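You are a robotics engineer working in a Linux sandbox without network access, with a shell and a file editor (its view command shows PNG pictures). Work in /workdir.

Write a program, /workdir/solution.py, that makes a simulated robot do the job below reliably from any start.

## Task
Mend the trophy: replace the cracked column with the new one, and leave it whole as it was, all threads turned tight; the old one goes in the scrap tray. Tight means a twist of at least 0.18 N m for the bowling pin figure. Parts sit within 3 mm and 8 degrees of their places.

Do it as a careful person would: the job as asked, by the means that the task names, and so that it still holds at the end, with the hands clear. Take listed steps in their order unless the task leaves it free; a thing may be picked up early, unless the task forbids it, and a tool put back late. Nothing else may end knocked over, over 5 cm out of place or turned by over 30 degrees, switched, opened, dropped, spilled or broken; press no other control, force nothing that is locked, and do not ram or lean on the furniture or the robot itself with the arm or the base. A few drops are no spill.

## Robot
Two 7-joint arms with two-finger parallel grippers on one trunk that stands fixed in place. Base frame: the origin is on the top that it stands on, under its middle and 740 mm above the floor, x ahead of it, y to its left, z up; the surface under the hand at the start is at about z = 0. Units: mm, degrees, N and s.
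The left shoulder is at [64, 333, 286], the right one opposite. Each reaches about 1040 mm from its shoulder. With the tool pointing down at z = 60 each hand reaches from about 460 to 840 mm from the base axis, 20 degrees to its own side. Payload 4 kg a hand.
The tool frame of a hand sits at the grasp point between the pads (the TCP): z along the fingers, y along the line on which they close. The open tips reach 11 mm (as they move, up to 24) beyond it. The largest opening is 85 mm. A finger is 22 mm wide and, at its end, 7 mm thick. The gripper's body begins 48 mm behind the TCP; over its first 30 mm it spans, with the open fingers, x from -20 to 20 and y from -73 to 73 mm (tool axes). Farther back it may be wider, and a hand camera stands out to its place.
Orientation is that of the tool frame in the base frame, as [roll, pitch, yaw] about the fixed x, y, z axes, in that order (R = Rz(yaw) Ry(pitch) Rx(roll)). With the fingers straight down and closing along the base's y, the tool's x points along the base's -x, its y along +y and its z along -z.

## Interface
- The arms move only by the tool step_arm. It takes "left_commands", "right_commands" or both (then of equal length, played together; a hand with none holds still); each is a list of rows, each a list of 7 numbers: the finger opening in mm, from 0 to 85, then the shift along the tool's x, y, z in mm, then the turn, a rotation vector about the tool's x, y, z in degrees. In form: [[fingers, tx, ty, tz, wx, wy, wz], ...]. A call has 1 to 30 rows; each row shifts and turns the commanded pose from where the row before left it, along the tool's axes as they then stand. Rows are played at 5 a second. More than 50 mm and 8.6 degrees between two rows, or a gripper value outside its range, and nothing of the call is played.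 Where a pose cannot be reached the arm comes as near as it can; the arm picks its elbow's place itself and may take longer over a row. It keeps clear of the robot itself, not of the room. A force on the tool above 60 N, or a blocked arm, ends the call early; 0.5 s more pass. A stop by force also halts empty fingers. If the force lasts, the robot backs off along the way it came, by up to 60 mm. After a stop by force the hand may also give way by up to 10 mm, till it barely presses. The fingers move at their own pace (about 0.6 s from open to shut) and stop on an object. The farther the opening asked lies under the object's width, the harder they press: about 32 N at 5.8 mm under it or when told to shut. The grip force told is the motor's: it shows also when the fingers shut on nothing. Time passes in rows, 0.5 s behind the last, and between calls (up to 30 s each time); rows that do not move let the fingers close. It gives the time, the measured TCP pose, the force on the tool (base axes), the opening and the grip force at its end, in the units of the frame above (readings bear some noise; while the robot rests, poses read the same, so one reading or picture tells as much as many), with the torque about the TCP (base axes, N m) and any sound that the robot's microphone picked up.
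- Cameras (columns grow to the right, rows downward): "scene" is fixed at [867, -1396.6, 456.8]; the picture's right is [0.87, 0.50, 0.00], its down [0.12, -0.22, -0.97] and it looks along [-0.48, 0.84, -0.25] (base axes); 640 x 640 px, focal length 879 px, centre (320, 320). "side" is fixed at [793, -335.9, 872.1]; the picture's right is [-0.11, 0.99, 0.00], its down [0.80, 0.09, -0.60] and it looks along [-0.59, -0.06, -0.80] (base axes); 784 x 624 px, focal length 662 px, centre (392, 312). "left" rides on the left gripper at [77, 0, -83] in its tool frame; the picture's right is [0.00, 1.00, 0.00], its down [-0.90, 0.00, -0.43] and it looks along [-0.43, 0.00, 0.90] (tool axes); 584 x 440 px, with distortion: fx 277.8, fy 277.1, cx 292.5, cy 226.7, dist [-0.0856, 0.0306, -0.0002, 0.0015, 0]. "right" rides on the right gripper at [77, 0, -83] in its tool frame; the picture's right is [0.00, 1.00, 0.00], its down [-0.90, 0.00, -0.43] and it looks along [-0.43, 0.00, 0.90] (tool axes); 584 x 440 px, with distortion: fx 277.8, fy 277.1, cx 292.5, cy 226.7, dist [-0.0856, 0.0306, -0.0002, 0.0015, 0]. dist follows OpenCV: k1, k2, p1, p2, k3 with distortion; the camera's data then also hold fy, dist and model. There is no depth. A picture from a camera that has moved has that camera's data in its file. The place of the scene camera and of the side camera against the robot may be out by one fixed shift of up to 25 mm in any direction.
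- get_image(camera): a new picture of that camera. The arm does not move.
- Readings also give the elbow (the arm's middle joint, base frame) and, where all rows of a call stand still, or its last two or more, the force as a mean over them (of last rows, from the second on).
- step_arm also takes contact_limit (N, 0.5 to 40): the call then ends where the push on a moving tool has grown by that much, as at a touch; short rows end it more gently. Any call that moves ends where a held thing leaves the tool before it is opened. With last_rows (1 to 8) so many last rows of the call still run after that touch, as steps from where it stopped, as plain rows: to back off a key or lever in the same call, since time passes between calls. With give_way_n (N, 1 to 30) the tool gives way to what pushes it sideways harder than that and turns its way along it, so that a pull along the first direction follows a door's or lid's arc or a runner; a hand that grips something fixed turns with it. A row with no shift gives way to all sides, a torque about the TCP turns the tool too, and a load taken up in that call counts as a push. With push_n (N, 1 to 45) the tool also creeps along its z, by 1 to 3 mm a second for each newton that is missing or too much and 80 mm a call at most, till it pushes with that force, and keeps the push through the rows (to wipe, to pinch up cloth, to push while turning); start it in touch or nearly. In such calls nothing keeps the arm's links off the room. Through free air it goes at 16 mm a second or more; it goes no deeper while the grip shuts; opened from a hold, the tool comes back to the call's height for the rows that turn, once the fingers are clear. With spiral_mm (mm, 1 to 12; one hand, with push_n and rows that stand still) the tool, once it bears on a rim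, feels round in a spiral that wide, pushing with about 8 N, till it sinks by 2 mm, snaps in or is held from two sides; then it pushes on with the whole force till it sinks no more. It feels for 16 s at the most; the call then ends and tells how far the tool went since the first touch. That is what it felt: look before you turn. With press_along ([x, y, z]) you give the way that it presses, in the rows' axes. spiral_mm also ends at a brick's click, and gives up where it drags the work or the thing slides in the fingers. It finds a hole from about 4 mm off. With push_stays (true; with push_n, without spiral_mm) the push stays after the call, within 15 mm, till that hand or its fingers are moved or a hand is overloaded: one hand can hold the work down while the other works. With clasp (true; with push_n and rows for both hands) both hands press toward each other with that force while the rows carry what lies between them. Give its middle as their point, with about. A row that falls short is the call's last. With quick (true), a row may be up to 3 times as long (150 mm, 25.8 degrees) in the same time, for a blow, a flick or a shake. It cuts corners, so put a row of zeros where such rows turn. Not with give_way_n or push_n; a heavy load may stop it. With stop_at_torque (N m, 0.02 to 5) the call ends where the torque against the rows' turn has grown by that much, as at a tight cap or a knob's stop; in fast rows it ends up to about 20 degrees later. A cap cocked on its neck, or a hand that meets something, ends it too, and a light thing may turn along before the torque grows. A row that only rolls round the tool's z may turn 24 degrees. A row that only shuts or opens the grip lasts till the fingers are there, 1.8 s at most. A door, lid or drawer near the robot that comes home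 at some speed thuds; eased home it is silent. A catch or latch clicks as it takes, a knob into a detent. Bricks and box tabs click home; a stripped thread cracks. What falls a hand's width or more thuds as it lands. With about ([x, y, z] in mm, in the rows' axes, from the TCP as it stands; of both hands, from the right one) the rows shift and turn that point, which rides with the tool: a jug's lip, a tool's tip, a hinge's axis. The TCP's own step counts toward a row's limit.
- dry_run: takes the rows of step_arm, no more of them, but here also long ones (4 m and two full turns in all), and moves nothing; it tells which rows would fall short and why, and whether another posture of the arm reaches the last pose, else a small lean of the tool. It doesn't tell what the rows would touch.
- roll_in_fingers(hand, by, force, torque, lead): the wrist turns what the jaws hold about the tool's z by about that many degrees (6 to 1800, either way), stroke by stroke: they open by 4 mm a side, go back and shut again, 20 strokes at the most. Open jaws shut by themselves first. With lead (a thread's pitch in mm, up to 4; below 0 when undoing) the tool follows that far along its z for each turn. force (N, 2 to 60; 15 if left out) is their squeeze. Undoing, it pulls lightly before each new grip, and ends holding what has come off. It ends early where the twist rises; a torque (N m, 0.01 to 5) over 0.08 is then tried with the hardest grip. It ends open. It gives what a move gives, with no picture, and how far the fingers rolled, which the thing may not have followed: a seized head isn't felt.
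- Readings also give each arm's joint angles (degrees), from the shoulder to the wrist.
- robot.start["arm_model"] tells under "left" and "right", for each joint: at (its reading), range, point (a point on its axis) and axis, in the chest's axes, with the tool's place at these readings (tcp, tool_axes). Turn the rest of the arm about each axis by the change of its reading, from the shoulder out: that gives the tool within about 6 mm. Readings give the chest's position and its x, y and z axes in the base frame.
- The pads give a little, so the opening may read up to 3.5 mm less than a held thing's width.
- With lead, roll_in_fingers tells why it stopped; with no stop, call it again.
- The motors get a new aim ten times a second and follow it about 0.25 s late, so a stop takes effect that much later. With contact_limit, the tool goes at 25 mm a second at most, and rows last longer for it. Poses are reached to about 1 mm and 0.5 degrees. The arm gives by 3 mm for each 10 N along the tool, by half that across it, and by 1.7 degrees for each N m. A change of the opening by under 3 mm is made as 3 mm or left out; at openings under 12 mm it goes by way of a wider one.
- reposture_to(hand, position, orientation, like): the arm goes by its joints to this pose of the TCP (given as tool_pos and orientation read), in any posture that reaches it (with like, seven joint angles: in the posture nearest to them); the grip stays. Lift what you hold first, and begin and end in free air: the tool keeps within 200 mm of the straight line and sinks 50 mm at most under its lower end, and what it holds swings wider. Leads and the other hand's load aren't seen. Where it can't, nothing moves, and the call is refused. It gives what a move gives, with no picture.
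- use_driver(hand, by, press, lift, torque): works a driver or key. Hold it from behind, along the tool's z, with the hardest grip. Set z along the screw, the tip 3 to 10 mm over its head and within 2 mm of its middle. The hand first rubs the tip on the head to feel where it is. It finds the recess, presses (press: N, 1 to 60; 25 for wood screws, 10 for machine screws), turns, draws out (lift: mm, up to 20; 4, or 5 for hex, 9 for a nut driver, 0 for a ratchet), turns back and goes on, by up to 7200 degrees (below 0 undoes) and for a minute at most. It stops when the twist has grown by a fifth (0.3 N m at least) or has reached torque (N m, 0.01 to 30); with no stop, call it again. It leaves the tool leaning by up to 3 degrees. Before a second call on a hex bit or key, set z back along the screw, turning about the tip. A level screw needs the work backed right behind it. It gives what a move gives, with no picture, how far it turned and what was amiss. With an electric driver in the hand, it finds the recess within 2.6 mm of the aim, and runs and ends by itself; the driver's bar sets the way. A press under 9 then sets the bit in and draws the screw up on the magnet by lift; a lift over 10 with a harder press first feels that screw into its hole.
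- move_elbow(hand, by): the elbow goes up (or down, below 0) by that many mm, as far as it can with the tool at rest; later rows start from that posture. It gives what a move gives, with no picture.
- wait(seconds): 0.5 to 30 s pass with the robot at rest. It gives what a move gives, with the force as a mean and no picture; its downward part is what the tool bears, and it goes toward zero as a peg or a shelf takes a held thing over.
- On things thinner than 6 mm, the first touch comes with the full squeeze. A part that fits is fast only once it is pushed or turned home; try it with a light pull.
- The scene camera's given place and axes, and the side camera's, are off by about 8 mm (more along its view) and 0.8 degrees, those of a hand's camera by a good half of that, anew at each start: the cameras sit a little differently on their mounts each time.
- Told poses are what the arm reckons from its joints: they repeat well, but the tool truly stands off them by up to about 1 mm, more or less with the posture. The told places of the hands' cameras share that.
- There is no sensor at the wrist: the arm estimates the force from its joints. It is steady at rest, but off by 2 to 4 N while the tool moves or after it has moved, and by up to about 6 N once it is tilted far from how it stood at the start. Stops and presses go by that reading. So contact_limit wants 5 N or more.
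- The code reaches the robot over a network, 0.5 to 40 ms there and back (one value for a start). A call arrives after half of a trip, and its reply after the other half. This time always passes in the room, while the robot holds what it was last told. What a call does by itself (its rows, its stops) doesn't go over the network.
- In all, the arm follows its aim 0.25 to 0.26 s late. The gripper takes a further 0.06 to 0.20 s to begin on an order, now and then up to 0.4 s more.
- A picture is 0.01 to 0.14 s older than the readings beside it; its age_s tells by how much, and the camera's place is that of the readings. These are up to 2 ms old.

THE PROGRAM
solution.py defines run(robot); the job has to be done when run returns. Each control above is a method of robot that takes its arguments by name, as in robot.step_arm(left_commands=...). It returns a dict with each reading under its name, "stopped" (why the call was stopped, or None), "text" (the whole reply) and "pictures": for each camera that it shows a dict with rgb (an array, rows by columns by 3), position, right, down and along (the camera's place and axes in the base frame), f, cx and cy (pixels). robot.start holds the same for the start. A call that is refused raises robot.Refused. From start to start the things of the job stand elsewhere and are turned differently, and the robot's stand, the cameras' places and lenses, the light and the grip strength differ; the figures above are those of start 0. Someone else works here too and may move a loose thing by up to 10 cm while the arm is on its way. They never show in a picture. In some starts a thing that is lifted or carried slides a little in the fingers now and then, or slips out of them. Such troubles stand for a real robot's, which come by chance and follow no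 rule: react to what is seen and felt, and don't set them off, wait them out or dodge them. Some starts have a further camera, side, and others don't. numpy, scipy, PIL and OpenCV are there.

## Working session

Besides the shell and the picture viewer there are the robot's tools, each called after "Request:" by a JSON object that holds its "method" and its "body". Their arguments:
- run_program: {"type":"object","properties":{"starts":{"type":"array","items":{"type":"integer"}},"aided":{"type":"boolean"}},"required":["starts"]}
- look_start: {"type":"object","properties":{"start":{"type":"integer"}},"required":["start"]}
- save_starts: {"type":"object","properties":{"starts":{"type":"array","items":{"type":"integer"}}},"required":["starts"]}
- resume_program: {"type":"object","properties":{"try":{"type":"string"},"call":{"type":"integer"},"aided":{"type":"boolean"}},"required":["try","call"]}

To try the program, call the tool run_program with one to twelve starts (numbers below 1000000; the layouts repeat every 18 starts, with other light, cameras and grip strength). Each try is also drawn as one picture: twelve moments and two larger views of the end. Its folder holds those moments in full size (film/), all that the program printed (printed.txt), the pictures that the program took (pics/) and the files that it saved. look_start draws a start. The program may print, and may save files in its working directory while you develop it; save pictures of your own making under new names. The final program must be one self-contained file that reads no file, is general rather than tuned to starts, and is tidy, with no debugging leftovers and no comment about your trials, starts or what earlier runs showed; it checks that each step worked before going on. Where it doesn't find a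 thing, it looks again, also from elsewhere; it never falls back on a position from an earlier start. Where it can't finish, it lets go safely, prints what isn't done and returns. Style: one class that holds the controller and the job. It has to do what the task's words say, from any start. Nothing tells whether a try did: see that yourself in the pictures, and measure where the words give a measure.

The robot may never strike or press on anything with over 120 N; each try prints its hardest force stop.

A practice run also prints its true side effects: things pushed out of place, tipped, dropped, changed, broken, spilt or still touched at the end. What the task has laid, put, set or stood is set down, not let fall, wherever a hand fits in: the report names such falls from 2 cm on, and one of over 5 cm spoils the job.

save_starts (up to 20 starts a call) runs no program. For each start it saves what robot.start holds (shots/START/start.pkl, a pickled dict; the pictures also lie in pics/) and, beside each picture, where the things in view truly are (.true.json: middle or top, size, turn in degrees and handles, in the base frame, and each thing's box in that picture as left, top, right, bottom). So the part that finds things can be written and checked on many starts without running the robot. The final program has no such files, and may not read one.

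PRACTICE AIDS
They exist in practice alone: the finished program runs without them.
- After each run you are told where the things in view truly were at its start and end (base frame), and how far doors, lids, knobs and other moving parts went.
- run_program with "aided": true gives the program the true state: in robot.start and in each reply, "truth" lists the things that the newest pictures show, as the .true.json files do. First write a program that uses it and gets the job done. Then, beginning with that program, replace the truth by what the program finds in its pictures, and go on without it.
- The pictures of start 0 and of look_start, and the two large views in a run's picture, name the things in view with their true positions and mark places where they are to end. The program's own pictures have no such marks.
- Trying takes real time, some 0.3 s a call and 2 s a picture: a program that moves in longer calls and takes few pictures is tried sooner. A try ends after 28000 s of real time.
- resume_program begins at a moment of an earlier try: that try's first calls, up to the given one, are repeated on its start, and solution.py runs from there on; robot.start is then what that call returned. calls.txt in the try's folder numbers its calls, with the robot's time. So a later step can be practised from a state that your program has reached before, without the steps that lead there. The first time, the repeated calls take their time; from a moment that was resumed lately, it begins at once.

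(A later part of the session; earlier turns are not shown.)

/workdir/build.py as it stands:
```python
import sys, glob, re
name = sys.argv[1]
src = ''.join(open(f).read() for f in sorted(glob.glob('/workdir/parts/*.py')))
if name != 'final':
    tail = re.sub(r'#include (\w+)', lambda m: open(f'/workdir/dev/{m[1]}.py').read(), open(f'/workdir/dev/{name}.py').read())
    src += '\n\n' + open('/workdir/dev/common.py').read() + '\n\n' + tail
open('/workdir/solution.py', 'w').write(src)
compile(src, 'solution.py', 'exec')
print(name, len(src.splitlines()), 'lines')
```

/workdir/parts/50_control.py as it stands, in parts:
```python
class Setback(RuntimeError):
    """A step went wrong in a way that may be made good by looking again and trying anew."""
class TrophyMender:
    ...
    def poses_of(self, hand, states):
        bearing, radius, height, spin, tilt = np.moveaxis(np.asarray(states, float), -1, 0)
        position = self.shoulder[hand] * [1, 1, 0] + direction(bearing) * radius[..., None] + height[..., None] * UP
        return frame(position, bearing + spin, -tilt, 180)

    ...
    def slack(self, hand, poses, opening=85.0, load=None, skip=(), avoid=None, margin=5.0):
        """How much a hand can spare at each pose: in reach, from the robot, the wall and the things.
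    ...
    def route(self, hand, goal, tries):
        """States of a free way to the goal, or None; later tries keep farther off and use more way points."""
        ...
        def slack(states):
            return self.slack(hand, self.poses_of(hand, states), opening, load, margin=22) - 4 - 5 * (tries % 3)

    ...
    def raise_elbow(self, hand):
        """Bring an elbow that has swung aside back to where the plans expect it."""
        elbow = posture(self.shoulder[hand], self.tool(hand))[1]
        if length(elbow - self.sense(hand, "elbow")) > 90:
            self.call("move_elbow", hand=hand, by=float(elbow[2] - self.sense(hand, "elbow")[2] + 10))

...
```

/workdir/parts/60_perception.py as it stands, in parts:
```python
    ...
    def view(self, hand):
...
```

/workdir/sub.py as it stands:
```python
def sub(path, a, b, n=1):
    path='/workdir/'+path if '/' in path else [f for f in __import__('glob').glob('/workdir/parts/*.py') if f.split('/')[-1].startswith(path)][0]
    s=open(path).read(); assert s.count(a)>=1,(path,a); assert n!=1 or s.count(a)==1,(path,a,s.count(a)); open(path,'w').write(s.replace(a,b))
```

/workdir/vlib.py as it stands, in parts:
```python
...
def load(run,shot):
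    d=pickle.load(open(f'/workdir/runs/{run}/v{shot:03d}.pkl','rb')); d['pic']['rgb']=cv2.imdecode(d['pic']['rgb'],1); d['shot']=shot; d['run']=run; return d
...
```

```bash
cd /workdir; cat sub.py; python3 - <<'E'
from sub import sub
sub('50', '''"""States of a free way to the goal, or None; later tries keep farther off and use more way points."""''',
 '''"""States of a free way to the goal, or None; later tries keep farther off and take other way points."""''')
sub('50', 'margin=22) - 4 - 5 * (tries % 3)', 'margin=22) - 4 - 10 * (tries % 3)')
sub('50', 'np.array([0, 40, 90, 150, 220, 300]):', 'np.array([0, 40, 90, 150, 220, 300])[tries // 2:]:')
sub('50', 'for onward in range(1, len(nodes)):', 'for onward in range(2 if node == 0 and tries > 1 else 1, len(nodes)):')
sub('50', '''    def travel(self, hand, pose):
        """Bring the hand to a pose in free air, round whatever is in the way."""
''', '''    def try_travel(self, hand, pose):
        """Bring the hand to a pose in free air, round whatever is in the way; returns whether it got there."""
''')
sub('50', '''                self.raise_elbow(hand)
                return
        raise Setback(f"the {hand} hand finds no free way")
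''', '''                self.raise_elbow(hand)
                return True
        return False

    def travel(self, hand, pose):
        if not self.try_travel(hand, pose):
            raise Setback(f"the {hand} hand finds no free way")
''')
sub('50', '''            if self.route(idle, spots[best], 0) is not None:
                self.travel(idle, self.poses_of(idle, spots[best]))
                break
''', '''            if self.route(idle, spots[best], 0) is not None and self.try_travel(idle, self.poses_of(idle, spots[best])):
                break
''')
sub('60', '''        views = []
        for pose in poses[self.slack(hand, poses, load=self.load.get(hand), margin=15) > 3]:
            self.travel(hand, pose)
            views.append(self.view(hand))
        return views
''', '''        poses = poses[self.slack(hand, poses, load=self.load.get(hand), margin=15) > 3]
        return [self.view(hand) for pose in poses if self.try_travel(hand, pose)]
''')
E
grep -n "travel" dev/*.py | head; cat parts/40_vision.py
```

```text
def sub(path, a, b, n=1):
    path='/workdir/'+path if '/' in path else [f for f in __import__('glob').glob('/workdir/parts/*.py') if f.split('/')[-1].startswith(path)][0]
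    s=open(path).read(); assert s.count(a)>=1,(path,a); assert n!=1 or s.count(a)==1,(path,a,s.count(a)); open(path,'w').write(s.replace(a,b))
dev/survey.py:7:        m.travel(hand, m.poses_of(hand, post))
dev/survey.py:12:            if m.miss(hand, m.poses_of(hand, post)) > 6: m.travel(hand, m.poses_of(hand, post))
dev/truthlib.py:9:            self.travel(hand, self.poses_of(hand, post))
dev/truthlib.py:15:                if self.miss(hand, self.poses_of(hand, post)) > 6: self.travel(hand, self.poses_of(hand, post))
dev/truthlib.py:39:                self.travel(hand, pose); self.snap(hand)
# --------------------------------------------------------------------------------------- vision

WHITE, GOLD, BLUE, RED, GREEN = range(5)
FOUND, SURE = 0.65, 0.92    # merits of a match: the share of its edges borne out plus the contrast of its colours

ROUND = direction(np.arange(0, 360, 11.25))[:, :2]
SQUARE = np.array([[1.0, 1], [-1, 1], [-1, -1], [1, -1]])
TRAY_RIM = np.vstack([corner * [60, 50] + 10 * direction(90 * k + np.arange(0, 91, 30))[:, :2]
                      for k, corner in enumerate(SQUARE)]) / 70

# A solid is a cross-section scaled along a profile of (radius, height), from the foot's middle to the top's.
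Solid = namedtuple("Solid", "colour section profile pose", defaults=[np.eye(4)])
Edges = namedtuple("Edges", "point stretch normals sharp colour")
View = namedtuple("View", "pose lens rgb tints robot")
Fit = namedtuple("Fit", "pose mount found sought")       # with the pixels of edge that were found and sought
Match = namedtuple("Match", "merit pose")
Table = namedtuple("Table", "points from_edge from_things")

COLUMN = [Solid(BLUE, ROUND, [(0, 0), (21, 0), (21, 75), (3.5, 75), (3.5, 60)]),
          Solid(GOLD, ROUND, [(20.9, 1.8), (21.3, 1.8), (21.3, 8.3), (20.9, 8.3)]),
          Solid(GOLD, ROUND, [(20.9, 67), (21.3, 67), (21.3, 73.2), (20.9, 73.2)])]
SOLIDS = {
    "base": [Solid(WHITE, SQUARE, [(0, 0), (52.3, 0), (52.3, 34), (0, 34)]),
             Solid(GOLD, ROUND, [(0, 34), (27, 34), (27, 38.6), (22, 42), (0, 42)]),
             Solid(WHITE, ROUND[::2], [(2.9, 42), (2.9, 172), (2.1, 173), (0, 173)])],
    "tray": [Solid(RED, TRAY_RIM, [(0, 0), (69, 0), (69.5, 35), (66.5, 35), (65, 4), (0, 4)])],
    "leaflet": [Solid(WHITE, SQUARE * [1, 0.005], [(0, 0), (210, 0), (210, 306), (0, 306)], LEAFLET_BOARD),
                Solid(WHITE, SQUARE * [1, 0.455], [(0, 0), (210, 0), (210, 1), (0, 1)])],
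    "tier": [Solid(WHITE, SQUARE, [(0, 0), (27.9, 0), (27.9, 16), (3.5, 16), (3.5, 0)])],
    "riser": [Solid(GOLD, ROUND, [(0, 0), (19.9, 0), (20, 7), (19.4, 13.8), (15.9, 21.4), (12.2, 28),
                                  (3.5, 28), (3.5, 10)])],
    "figure": [Solid(GOLD, ROUND, [(0, 0), (16.9, 0), (16.9, 14), (15, 17.4), (7.4, 17.4), (11, 26), (12.7, 36),
                                   (12.4, 44), (9.9, 53.7), (6.1, 62.7), (4.9, 70.8), (5.9, 78), (6.8, 84),
                                   (5.6, 89), (3.4, 91.4), (0, 92)])],
    "cracked column": COLUMN, "new column": COLUMN,
}


def resting(name, angle):
    """Pose of a thing that leans by an angle and touches the table, with its middle over the origin."""
    radii, heights = np.array(SOLIDS[name][0].profile).T
    cosine, sine, _ = direction(angle)
    return frame([-heights.max() / 2 * sine, 0, (radii * sine - heights * cosine).max()], pitch=angle)


def unit(vectors):
    return vectors / length(vectors)[..., None]


def ramp(values, low, high):
    return np.clip((values - low) / (high - low), 0, 1)


def solid_edges(solid):
    """Points along the convex edges of a solid's mesh, each with the normals of the two faces that meet there."""
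    radii, heights = np.array(solid.profile, float).T
    corners = np.dstack([radii[:, None, None] * solid.section, heights[:, None] + np.zeros(len(solid.section))])
    corners = apply(solid.pose, corners)
    onward = np.roll(corners, -1, 1)
    normals = unit(np.cross(onward[:-1] - corners[1:], onward[1:] - corners[:-1]))
    rims = np.stack([corners[1:-1], onward[1:-1] - corners[1:-1], normals[1:], normals[:-1]], -2)
    ribs = np.stack([corners[:-1], corners[1:] - corners[:-1], np.roll(normals, 1, 1), normals], -2)
    edges = np.vstack([rims.reshape(-1, 4, 3), ribs.reshape(-1, 4, 3)])
    edges = edges[(np.cross(edges[:, 2], edges[:, 3]) * edges[:, 1]).sum(-1) > 1e-3]
    counts = np.ceil(length(edges[:, 1]) / (2.5 + radii.max() / 15)).astype(int)
    share = np.concatenate([(np.arange(count) + 0.5) / count for count in counts])[:, None]
    start, span, one, other = np.moveaxis(np.repeat(edges, counts, 0), 1, 0)
    return Edges(start + share * span, span / np.repeat(counts, counts)[:, None], np.stack([one, other], 1),
                 (one * other).sum(-1) < 0.75, np.full(len(share), solid.colour))


def edges_of(solids):
    return Edges(*map(np.concatenate, zip(*map(solid_edges, solids))))


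def within(solid, points):
    """Which points lie well inside a solid."""
    local = apply(np.linalg.inv(solid.pose), points)
    radii, heights = np.array(solid.profile, float).T
    outer = slice(heights.argmax() + 1)
    radius = np.interp(local[..., 2], heights[outer], radii[outer])
    flat = abs(local[..., :2]) / solid.section.max(0)
    spread = flat.max(-1) if len(solid.section) == 4 else length(flat)
    return (spread < radius - 0.7) & (local[..., 2] > heights[0] + 0.3) & (local[..., 2] < heights.max() - 0.3)


def project(view, points):
    """Pixel coordinates of points; those outside the picture are not a number."""
    fx, fy, cx, cy, k1, k2, p1, p2, k3 = view.lens
    x, y, z = np.moveaxis((points - view.pose[:3, 3]) @ view.pose[:3, :3], -1, 0)
    x, y = x / np.maximum(z, 1), y / np.maximum(z, 1)
    square = x * x + y * y
    gain = 1 + square * (k1 + square * (k2 + square * k3))
    column = cx + fx * (x * gain + 2 * p1 * x * y + p2 * (square + 2 * x * x))
    row = cy + fy * (y * gain + 2 * p2 * x * y + p1 * (square + 2 * y * y))
    height, width = view.rgb.shape[:2]
    inside = (z > 10) & (column > 1) & (column < width - 2) & (row > 1) & (row < height - 2)
    return np.where(inside[..., None], np.stack([column, row], -1), np.nan)


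def tint_at(view, points, colour):
    """How much the picture has a colour at some points; not a number where it does not show them."""
    pixels = project(view, points)
    column, row = np.moveaxis(np.nan_to_num(pixels + 0.5).astype(int), -1, 0)
    return view.tints[row, column, colour] + 0 * pixels[..., 0]


def tints_of(rgb):
    """How white, gold, blue, red and green each pixel is, judged against the table's green."""
    logs = np.log(cv2.GaussianBlur(rgb, (0, 0), 0.8) + 4)
    red, light, blue = logs[..., 0] - logs[..., 1], logs[..., 1], logs[..., 2] - logs[..., 1]
    table = (abs(red + blue + 0.33) < 0.18) & (abs(red - blue - 0.13) < 0.25) & (light > 4)
    red, light, blue = (plane - np.median(np.append(plane[table], usual))
                        for plane, usual in ((red, -0.07), (light, 4.9), (blue, -0.2)))
    gold, bluish, reddish = ramp(-blue, 0.12, 0.35), ramp(blue - red, 0.15, 0.4), ramp(red, 0.35, 0.55)
    plain = (1 - gold) * (1 - bluish) * (1 - reddish) * ramp(light, -0.9, -0.6)
    pale = ramp(red + np.maximum(blue, 0) / 2, 0.07, 0.14)
    return np.dstack([plain * pale, gold, bluish, reddish * (1 - gold), plain * (1 - pale)])


def outline(view, edges, poses, creases=False):
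    """The edge points that a view shows of a thing at each of some poses, unless something hides them.

    Gives the index of the pose and of the point, its place, the way outward across the picture (as long as
    one pixel), the length of edge that it stands for in pixels, and whether it is on the silhouette.
    """
    eyes = (np.linalg.inv(poses) @ view.pose[:, 3])[:, :3]
    one, other = (eyes @ normals.T > dot(normals, edges.point) for normals in np.moveaxis(edges.normals, 1, 0))
    which, index = np.nonzero((one != other) | (creases & edges.sharp & one))
    sight = eyes[which] - edges.point[index]
    across = np.cross(edges.stretch[index], unit(sight))
    pixel = length(sight) / view.lens[0]
    outward = unit(across) * np.copysign(pixel, dot(across, edges.normals.sum(1)[index]))[:, None]
    points, outward = (dot(poses[which, :3, :3], vectors[:, None]) for vectors in (edges.point[index], outward))
    return which, index, points + poses[which, :3, 3], outward, length(across) / pixel, (one != other)[which, index]


def contrast(views, edges, poses, reach):
    """How well a thing's colours stand out along its outline at each pose, `reach` mm to either side."""
    gain, total = np.zeros((2, len(poses)))
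    for view in views:
        for first in range(0, len(poses), 200):
            which, index, points, outward, size, _ = outline(view, edges, poses[first:first + 200])
            inner, outer = (tint_at(view, points + side * unit(outward), edges.colour[index]) for side in (-reach, reach))
            gain += np.bincount(first + which, np.nan_to_num(size * (inner - outer)), len(poses))
            total += np.bincount(first + which, size * np.isfinite(inner - outer), len(poses))
    return gain / (total + 0.3 * total.max(initial=0) + 1)


def best_poses(views, solids, poses, step, turn):
    """Of poses that are `step` mm and `turn` degrees apart, the few that suit the colours best, narrowed down."""
    edges, chosen = edges_of(solids), []
    middles = np.array([apply(solid.pose, [[0, 0, np.mean(solid.profile, 0)[1]]])[0] for solid in solids])
    points, colours = apply(poses, middles), [solid.colour for solid in solids]
    hints = np.array([tint_at(view, points, colours) - tint_at(view, points, GREEN) for view in views])
    hints = np.nansum(hints, (0, 2)) / (np.isfinite(hints).sum((0, 2)) + 1)
    order = np.argsort(-hints)[:9_000_000 // len(edges.point)]
    poses = poses[order[hints[order] > 0]]
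    scores = contrast(views, Edges(*(field[::3] for field in edges)), poses, 0.7 * step)
    while len(chosen) < 4 + step / 5 and scores.max(initial=0) > 0.03:
        best = poses[scores.argmax()]
        scores[(length(poses[:, :3, 3] - best[:3, 3]) < 2 * step) & (dot(poses[:, :3, 1], best[:3, 1]) > 0.5)] = 0
        for share in (1 / 2, 1 / 4, 1 / 8)[:int(np.log2(step / 2))]:
            near = varied(best, share * step * np.array([0, -1, 1]), share * np.unique([0, -turn, turn]))
            best = near[contrast(views, edges, near, max(share * step, 5)).argmax()]
        chosen.append(best)
    return chosen


def varied(pose, shifts, turns):
    """A pose shifted along the table and turned about the vertical in all the ways given."""
    steps = grid(shifts, shifts, turns)
    return frame(pose[:3, 3] + steps * [1, 1, 0], steps[:, 2]) @ shifted(pose, -pose[:3, 3])


def hidden(view, points, solids):
    """Which points lie behind the robot or behind one of some solids."""
    way = unit(view.pose[:3, 3] - points)
    distance = length(view.pose[:3, 3] - points)[:, None]
    along = np.clip(((view.robot[:, :3] - points[:, None]) * way[:, None]).sum(-1), 0, distance)
    behind = (length(points[:, None] + along[..., None] * way[:, None] - view.robot[:, :3]) < view.robot[:, 3]).any(1)
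    rays = points[:, None] + np.minimum(np.r_[1.5, 3:270:4], distance)[..., None] * way[:, None]
    for solid in solids:
        behind |= within(solid, rays).any(1)
    return behind


def find_edges(view, points, outward, colours, border, reach):
    """Seek the picture's edge within `reach` pixels across each point: its offset, and how clear it is."""
    offsets = np.arange(-reach - 2, reach + 2.1, 0.5)
    line = points[:, None] + offsets[:, None] * outward[:, None]
    pixels = np.nan_to_num(project(view, line)).astype(np.float32)
    rgb = cv2.remap(view.rgb, pixels, None, cv2.INTER_LINEAR)
    slope = length(rgb[:, 5:-3] - rgb[:, 3:-5]) / (rgb[:, 4:-4].mean(-1) + 60)
    tint = np.nan_to_num(tint_at(view, line, colours[:, None]))
    merit = slope * (0.3 + np.maximum(tint[:, :-8] - tint[:, 8:], 0) * border[:, None])
    merit *= np.exp(-(offsets[4:-4] / reach) ** 2 / 2)
    peaks = (slope[:, 1:-1] >= slope[:, :-2]) & (slope[:, 1:-1] > slope[:, 2:])
    best = (merit[:, 1:-1] * peaks).argmax(1)
    before, peak, after = np.take_along_axis(slope, best[:, None] + np.arange(3), 1).T
    shift = np.clip((before - after) / np.minimum(before - 2 * peak + after, -1e-6) / 4, -0.25, 0.25)
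    return offsets[best + 5] + shift, ramp(peak, 0.03, 0.12) * peaks.any(1)


def moved(solids, pose):
    return [solid._replace(pose=pose @ solid.pose) for solid in solids]


def support(*fits):
    return sum(fit.found for fit in fits) / (sum(fit.sought for fit in fits) + 30)


def finest(matches):
    return max(matches, key=lambda match: match.merit, default=Match(0, np.eye(4)))


def fit_edges(views, solids, pose, doubt, screens, reach=6, mount_doubt=(0,) * 6):
    """Move a thing, and with `mount_doubt` the camera, until its edges lie on those of the pictures.

    `doubt` is how far it may be out in each shift and turn.
    """
    edges, start, mount = edges_of(solids), pose, np.eye(4)
    scale = np.r_[doubt, mount_doubt] * np.tile([1, 1, 1] + [np.radians(1)] * 3, 2)
    for reach in (reach, reach, max(reach / 2, 3), 3, 2, 2):
        rows, offsets, weights, sizes = [], [], [], []
        for view in views:
            view = view._replace(pose=view.pose @ mount)
            _, index, points, outward, size, border = outline(view, edges, pose[None], reach <= 3)
            shown = np.isfinite(project(view, points + (reach + 2) * outward) + project(view, points - (reach + 2) * outward))[:, 0]
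            shown[shown] = ~hidden(view, points[shown], screens + moved(solids, pose))
            if shown.any():
                points, outward, size = points[shown], outward[shown], np.minimum(size[shown], 4)
                offset, clear = find_edges(view, points, outward, edges.colour[index[shown]], border[shown], reach)
                per_mm = outward / length(outward)[:, None] ** 2
                rows.append(np.hstack([sign * vectors @ body[:3, :3] for sign, body in ((1, pose), (-1, view.pose))
                                       for vectors in (per_mm, np.cross(points - body[:3, 3], per_mm))]))
                offsets, weights, sizes = offsets + [offset], weights + [clear * size], sizes + [size]
        if not rows:
            return Fit(start, np.eye(4), 0, 0)
        rows, offsets, weights = np.vstack(rows) * scale, np.concatenate(offsets), np.concatenate(weights)
        so_far = np.r_[step_between(start, pose), step_between(np.eye(4), mount)] / np.maximum(np.r_[doubt, mount_doubt], 1e-6)
        step = np.zeros(12)
        for spread in np.geomspace(reach / 2, max(reach / 6, 0.5), 6):
            weighted = rows.T * weights / (1 + ((offsets - rows @ step) / spread) ** 2) ** 2 / 12
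            step = np.linalg.solve(weighted @ rows + np.eye(12), weighted @ offsets - so_far)
        change = step * np.r_[doubt, mount_doubt]
        pose, mount = pose @ nudge(change[:6]), mount @ nudge(change[6:])
    return Fit(pose, mount, weights @ (abs(offsets - rows @ step) < 0.9), np.concatenate(sizes).sum())
```

```bash
cd /workdir; python3 build.py drop2
```

```text
drop2 1635 lines
```

Request:
{"method": "run_program", "body": {"starts": [91,99,109,117,127,121], "aided": true}}

```text
start 91: the program ran to its end; ended at 854 s after 447 calls; force stops 0; side effects: none; picture: runs/026_start91/film.png
truly, at the start (base frame, mm): trophy base middle [199.0, -241.0, 86.0], turned -59.0 degrees; column ring middle [199.0, -241.0, 38.0], turned -59.0 degrees; column middle [293.0, -404.0, 38.0], turned 107.0 degrees; marble tier middle [199.0, -241.0, 125.0], turned -59.0 degrees; trophy riser middle [199.0, -241.0, 147.0], turned -59.0 degrees; bowling pin figure middle [199.0, -241.0, 207.0], turned -59.0 degrees; cracked column middle [199.0, -241.0, 79.0], turned -59.0 degrees; scrap tray top [396.0, -509.0, 4.0], turned -45.0 degrees; scrap tray middle [396.0, -509.0, 18.0], turned -45.0 degrees; trophy leaflet middle [430.0, -141.0, 133.0], turned -37.0 degrees
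truly, at the end (base frame, mm): trophy base middle [199.0, -240.0, 86.0], turned -59.0 degrees; column ring middle [199.0, -240.0, 38.0], turned -59.0 degrees; column middle [199.0, -241.0, 79.0], turned 134.0 degrees; marble tier middle [198.0, -240.0, 125.0], turned -58.0 degrees; trophy riser middle [198.0, -240.0, 147.0], turned -37.0 degrees; bowling pin figure middle [100.0, -121.0, 46.0], turned -46.0 degrees; cracked column middle [398.0, -509.0, 42.0], turned -119.0 degrees; scrap tray top [396.0, -509.0, 4.0], turned -45.0 degrees; trophy leaflet middle [430.0, -141.0, 133.0], turned -37.0 degrees
Trying again: the riser has been moved.

start 99: the program ran to its end; ended at 638 s after 343 calls; force stops 0; side effects: none; picture: runs/026_start99/film.png
truly, at the start (base frame, mm): trophy base middle [124.0, 194.0, 86.0], turned -80.0 degrees; column ring middle [124.0, 194.0, 38.0], turned -80.0 degrees; column middle [145.0, -6.0, 38.0], turned 46.0 degrees; marble tier middle [124.0, 194.0, 125.0], turned -80.0 degrees; trophy riser middle [124.0, 194.0, 147.0], turned -80.0 degrees; bowling pin figure middle [124.0, 194.0, 207.0], turned -80.0 degrees; cracked column middle [124.0, 194.0, 79.0], turned -80.0 degrees; scrap tray top [120.0, -140.0, 4.0], turned -90.0 degrees; trophy leaflet middle [427.0, 268.0, 133.0], turned -79.0 degrees
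truly, at the end (base frame, mm): trophy base middle [124.0, 191.0, 86.0], turned -78.0 degrees; column ring middle [125.0, 192.0, 38.0], turned -78.0 degrees; column middle [124.0, 191.0, 79.0], turned 59.0 degrees; marble tier middle [125.0, 191.0, 125.0], turned -78.0 degrees; trophy riser middle [125.0, 191.0, 147.0], turned 67.0 degrees; bowling pin figure middle [280.0, -19.0, 46.0], turned -88.0 degrees; cracked column middle [121.0, -140.0, 42.0], turned -75.0 degrees; scrap tray top [120.0, -140.0, 4.0], turned -90.0 degrees; scrap tray middle [120.0, -140.0, 18.0], turned -90.0 degrees; trophy leaflet middle [427.0, 268.0, 133.0], turned -79.0 degrees

start 109: the program ran to its end; ended at 618 s after 327 calls; force stops 0; side effects: none; picture: runs/026_start109/film.png
truly, at the start (base frame, mm): trophy base middle [199.0, -241.0, 86.0], turned -59.0 degrees; column ring middle [199.0, -241.0, 38.0], turned -59.0 degrees; column middle [293.0, -404.0, 38.0], turned 107.0 degrees; marble tier middle [199.0, -241.0, 125.0], turned -59.0 degrees; trophy riser middle [199.0, -241.0, 147.0], turned -59.0 degrees; bowling pin figure middle [199.0, -241.0, 207.0], turned -59.0 degrees; cracked column middle [199.0, -241.0, 79.0], turned -59.0 degrees; scrap tray top [396.0, -509.0, 4.0], turned -45.0 degrees; trophy leaflet middle [430.0, -141.0, 133.0], turned -37.0 degrees; scrap tray middle [396.0, -509.0, 18.0], turned -45.0 degrees
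truly, at the end (base frame, mm): trophy base middle [199.0, -241.0, 86.0], turned -59.0 degrees; column ring middle [199.0, -241.0, 38.0], turned -59.0 degrees; column middle [199.0, -241.0, 79.0], turned 133.0 degrees; marble tier middle [199.0, -242.0, 125.0], turned -148.0 degrees; trophy riser middle [199.0, -242.0, 147.0], turned -62.0 degrees; bowling pin figure middle [160.0, 40.0, 46.0], turned -44.0 degrees; cracked column middle [398.0, -509.0, 42.0], turned -120.0 degrees; scrap tray top [396.0, -509.0, 4.0], turned -45.0 degrees; trophy leaflet middle [430.0, -141.0, 133.0], turned -37.0 degrees
Trying again: the left hand finds no free way.

start 117: the program ran to its end; ended at 475 s after 247 calls; force stops 0; side effects: none; picture: runs/026_start117/film.png
truly, at the start (base frame, mm): trophy base middle [124.0, 194.0, 86.0], turned -80.0 degrees; column ring middle [124.0, 194.0, 38.0], turned -80.0 degrees; column middle [145.0, -6.0, 38.0], turned 46.0 degrees; marble tier middle [124.0, 194.0, 125.0], turned -80.0 degrees; trophy riser middle [124.0, 194.0, 147.0], turned -80.0 degrees; bowling pin figure middle [124.0, 194.0, 207.0], turned -80.0 degrees; cracked column middle [124.0, 194.0, 79.0], turned -80.0 degrees; scrap tray top [120.0, -140.0, 4.0], turned -90.0 degrees; trophy leaflet middle [427.0, 268.0, 133.0], turned -79.0 degrees; scrap tray middle [120.0, -140.0, 18.0], turned -90.0 degrees
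truly, at the end (base frame, mm): trophy base middle [124.0, 192.0, 86.0], turned -79.0 degrees; column ring middle [124.0, 192.0, 38.0], turned -79.0 degrees; column middle [124.0, 193.0, 79.0], turned 57.0 degrees; marble tier middle [125.0, 193.0, 125.0], turned -79.0 degrees; trophy riser middle [346.0, 493.0, 18.0], turned -163.0 degrees; bowling pin figure middle [281.0, -1.0, 46.0], turned -90.0 degrees; cracked column middle [121.0, -141.0, 42.0], turned -75.0 degrees; scrap tray top [120.0, -140.0, 4.0], turned -90.0 degrees; trophy leaflet middle [427.0, 268.0, 133.0], turned -79.0 degrees
Trying again: the new column has been moved.
Giving up: no hand can get at the riser.

start 127: the program ran to its end; ended at 652 s after 346 calls; force stops 0; side effects: none; picture: runs/026_start127/film.png
truly, at the start (base frame, mm): trophy base middle [199.0, -241.0, 86.0], turned -59.0 degrees; column ring middle [199.0, -241.0, 38.0], turned -59.0 degrees; column middle [293.0, -404.0, 38.0], turned 107.0 degrees; marble tier middle [199.0, -241.0, 125.0], turned -59.0 degrees; trophy riser middle [199.0, -241.0, 147.0], turned -59.0 degrees; bowling pin figure middle [199.0, -241.0, 207.0], turned -59.0 degrees; cracked column middle [199.0, -241.0, 79.0], turned -59.0 degrees; scrap tray top [396.0, -509.0, 4.0], turned -45.0 degrees; trophy leaflet middle [430.0, -141.0, 133.0], turned -37.0 degrees; scrap tray middle [396.0, -509.0, 18.0], turned -45.0 degrees
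truly, at the end (base frame, mm): trophy base middle [199.0, -240.0, 86.0], turned -59.0 degrees; column ring middle [199.0, -240.0, 38.0], turned -59.0 degrees; column middle [200.0, -240.0, 79.0], turned 136.0 degrees; marble tier middle [200.0, -240.0, 125.0], turned -59.0 degrees; trophy riser middle [199.0, -240.0, 147.0], turned -33.0 degrees; bowling pin figure middle [160.0, 40.0, 46.0], turned -44.0 degrees; cracked column middle [398.0, -509.0, 42.0], turned -122.0 degrees; scrap tray top [396.0, -509.0, 4.0], turned -45.0 degrees; trophy leaflet middle [430.0, -141.0, 133.0], turned -37.0 degrees
Trying again: the left hand finds no free way.

start 121: the program ran to its end; ended at 587 s after 359 calls; force stops 0; side effects: none; picture: runs/026_start121/film.png
truly, at the start (base frame, mm): trophy base middle [205.0, 183.0, 86.0], turned -99.0 degrees; column ring middle [205.0, 183.0, 38.0], turned -99.0 degrees; column middle [-4.0, 135.0, 38.0], turned -157.0 degrees; marble tier middle [205.0, 183.0, 125.0], turned -99.0 degrees; trophy riser middle [205.0, 183.0, 147.0], turned -99.0 degrees; bowling pin figure middle [205.0, 183.0, 207.0], turned -99.0 degrees; cracked column middle [205.0, 183.0, 79.0], turned -99.0 degrees; scrap tray top [159.0, -44.0, 4.0], turned -59.0 degrees; trophy leaflet middle [449.0, 217.0, 133.0], turned -109.0 degrees; scrap tray middle [159.0, -44.0, 18.0], turned -59.0 degrees
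truly, at the end (base frame, mm): trophy base middle [205.0, 183.0, 86.0], turned -98.0 degrees; column ring middle [205.0, 182.0, 38.0], turned -98.0 degrees; column middle [206.0, 184.0, 79.0], turned 177.0 degrees; marble tier middle [206.0, 184.0, 125.0], turned 82.0 degrees; trophy riser middle [205.0, 183.0, 147.0], turned -98.0 degrees; bowling pin figure middle [280.0, 540.0, 46.0], turned -39.0 degrees; cracked column middle [160.0, -44.0, 42.0], turned -60.0 degrees; scrap tray top [158.0, -45.0, 4.0], turned -60.0 degrees; trophy leaflet middle [449.0, 217.0, 133.0], turned -109.0 degrees
```

```bash
cd /workdir; tail -3 solution.py; for s in 91 99 109 117 127 121; do echo "== $s"; grep -c DROP runs/026_start$s/log.txt; grep "Trying\|Giving" runs/026_start$s/log.txt | sort | uniq -c; done; echo; grep -n "PLAN\|DROP\|Trying\|Giving\|true " runs/026_start117/log.txt | cut -c1-200; echo; grep -n "PLAN\|fall short" runs/026_start109/log.txt | cut -c1-190 | head -20
```

```text
def run(robot):
    Drop(robot).setup().finish()
== 91
4
      1 Trying again: the riser has been moved.
      1 Trying again: the riser has slipped out of the left hand.
      2 Trying again: the riser has slipped out of the right hand.
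      1 Trying again: the tier has slipped out of the left hand.
== 99
2
      1 Trying again: the riser has slipped out of the left hand.
      1 Trying again: the tier has slipped out of the left hand.
== 109
2
      1 Trying again: the left hand finds no free way.
      1 Trying again: the riser has slipped out of the left hand.
      1 Trying again: the tier has slipped out of the left hand.
== 117
2
      1 Giving up: no hand can get at the riser.
      1 Trying again: the new column has been moved.
      1 Trying again: the riser has slipped out of the left hand.
      1 Trying again: the tier has slipped out of the left hand.
== 127
3
      1 Trying again: the left hand finds no free way.
      1 Trying again: the riser has slipped out of the left hand.
      1 Trying again: the tier has slipped out of the left hand.
== 121
2
      2 Trying again: the tier has slipped out of the right hand.

123:PLAN figure aside left 0 spot [280.   0.   0.]
134:PLAN riser aside left -10 spot [160. 580.   0.]
149:DROP riser from [251. 477. 125.]
152:Trying again: the riser has slipped out of the left hand.
169:  true riser [346.0, 493.0, 18.0] 121 found aside err [ 0.2 -0.5 -0.3] yaw -0.0 tilt 121.0/121
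170:PLAN tier aside left -20 spot [140. 520.   0.]
185:DROP tier from [169. 501.  87.]
188:Trying again: the tier has slipped out of the left hand.
197:  true tier [214.0, 457.0, 8.0] 0 found aside err [-0.7 -0.9  0. ] yaw -0.6 tilt 0.0/0
198:PLAN cracked column tray left -30 tray [ 119.7 -139.3    4. ]
227:PLAN new column rod left -30 rod [123.4 192.7  42. ]
232:Trying again: the new column has been moved.
234:PLAN new column rod left -30 rod [123.4 192.7  42. ]
263:PLAN tier rod left -20 rod [123.1 192.6 117. ]
290:Giving up: no hand can get at the riser.

122:PLAN figure aside right 0 spot [160.  40.   0.]
133:PLAN riser aside left 0 spot [   0. -160.    0.]
169:  #141 dry_ru l n25  left hand would fall short: row 25 (row 25: the arm would meet the other arm; short by 14.0 mm and 4.0 degrees; no clear posture reaches the last pose from here; it 
170:  #142 dry_ru l n16  left hand would fall short: row 16 (row 16: the arm would meet the other arm; short by 14.0 mm and 2.0 degrees; no clear posture reaches the last pose from here; it 
171:  #143 dry_ru l n21  left hand would fall short: row 20, 21 (row 20: the arm would meet the other arm; short by 9.0 mm and 3.0 degrees; no clear posture reaches the last pose from here; 
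172:  #144 dry_ru l n16  left hand would fall short: row 15, 16 (row 15: the arm would meet the other arm; short by 27.0 mm and 4.0 degrees; no clear posture reaches the last pose from here;
173:  #145 dry_ru l n16  left hand would fall short: row 15, 16 (row 15: the arm would meet the other arm; short by 3.0 mm and 1.0 degrees; no clear posture reaches the last pose from here; 
174:  #146 dry_ru l n14  left hand would fall short: row 13, 14 (row 13: the arm would meet the other arm; short by 12.0 mm and 1.0 degrees; no clear posture reaches the last pose from here;
177:PLAN riser aside left 0 spot [ 100. -120.    0.]
188:PLAN tier aside left 10 spot [ -20. -160.    0.]
226:PLAN cracked column tray right -30 tray [ 402.8 -511.4    4. ]
253:PLAN new column rod right -30 rod [ 199.4 -241.2   42. ]
283:PLAN tier rod left 10 rod [ 199.7 -240.7  117. ]
314:PLAN riser rod left 0 rod [ 199.1 -241.3  133. ]
349:PLAN riser rod left 0 rod [ 199.1 -241.3  133. ]
```

View /workdir/runs/026_start117/film.png

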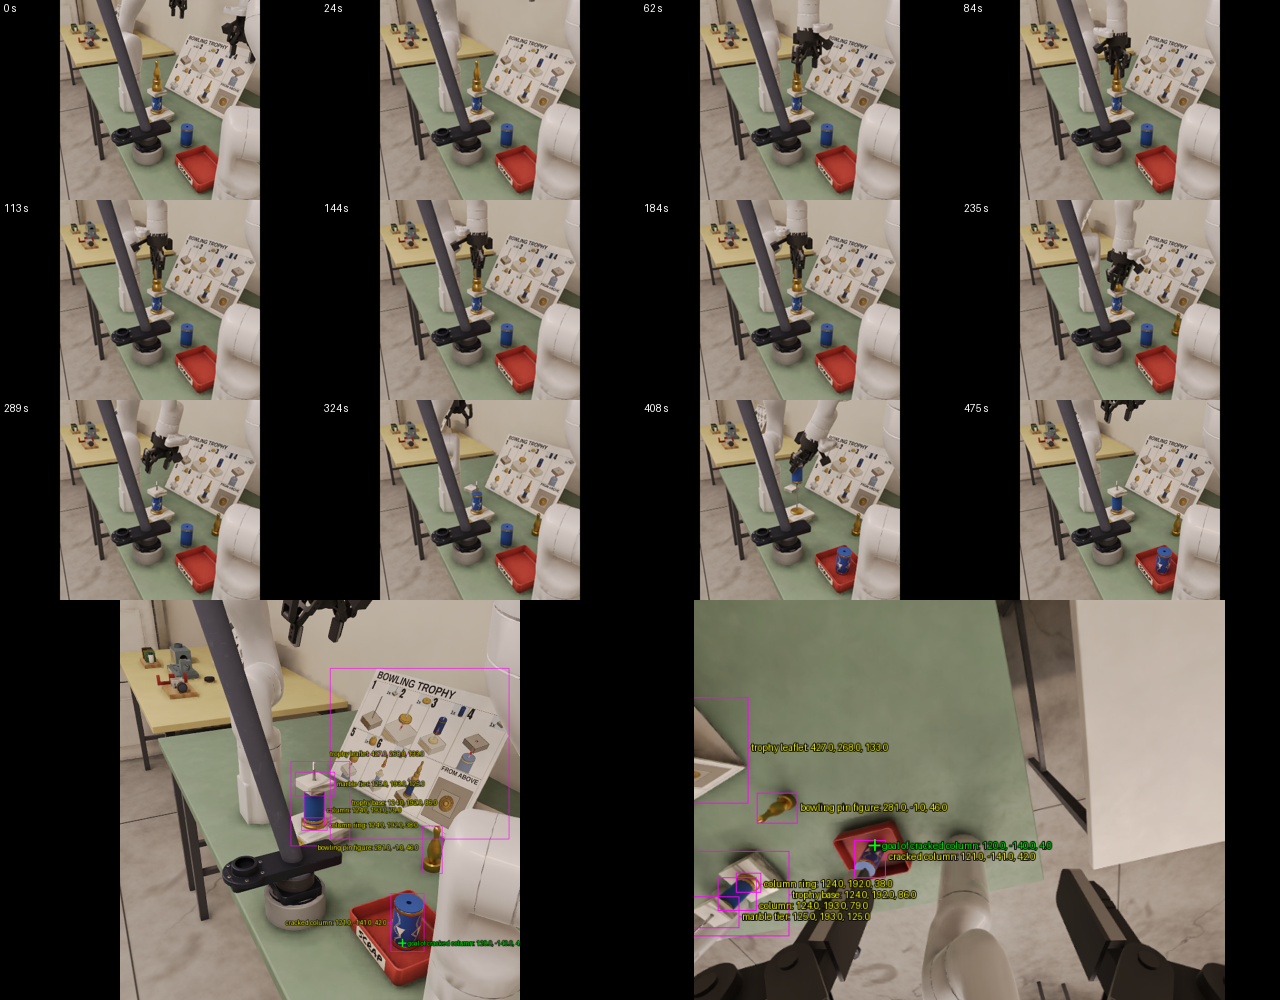

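```bash
cd /workdir; python3 build.py final; grep -n "truth\|open(\|pickle\|DEBUG\|TODO" solution.py; awk 'length > 135' solution.py | wc -l; python3 - <<'E'
import ast,re
src=open('solution.py').read(); t=ast.parse(src)
names=[n.name for n in ast.walk(t) if isinstance(n,(ast.FunctionDef,ast.ClassDef))]+[x.id for n in t.body if isinstance(n,ast.Assign) for tg in n.targets for x in ast.walk(tg) if isinstance(x,ast.Name)]
print('unused:',[n for n in names if len(re.findall(r'\b'+n+r'\b',src))<2 and n!='__init__'])
E
```

```text
final 1472 lines
0
unused: []
```

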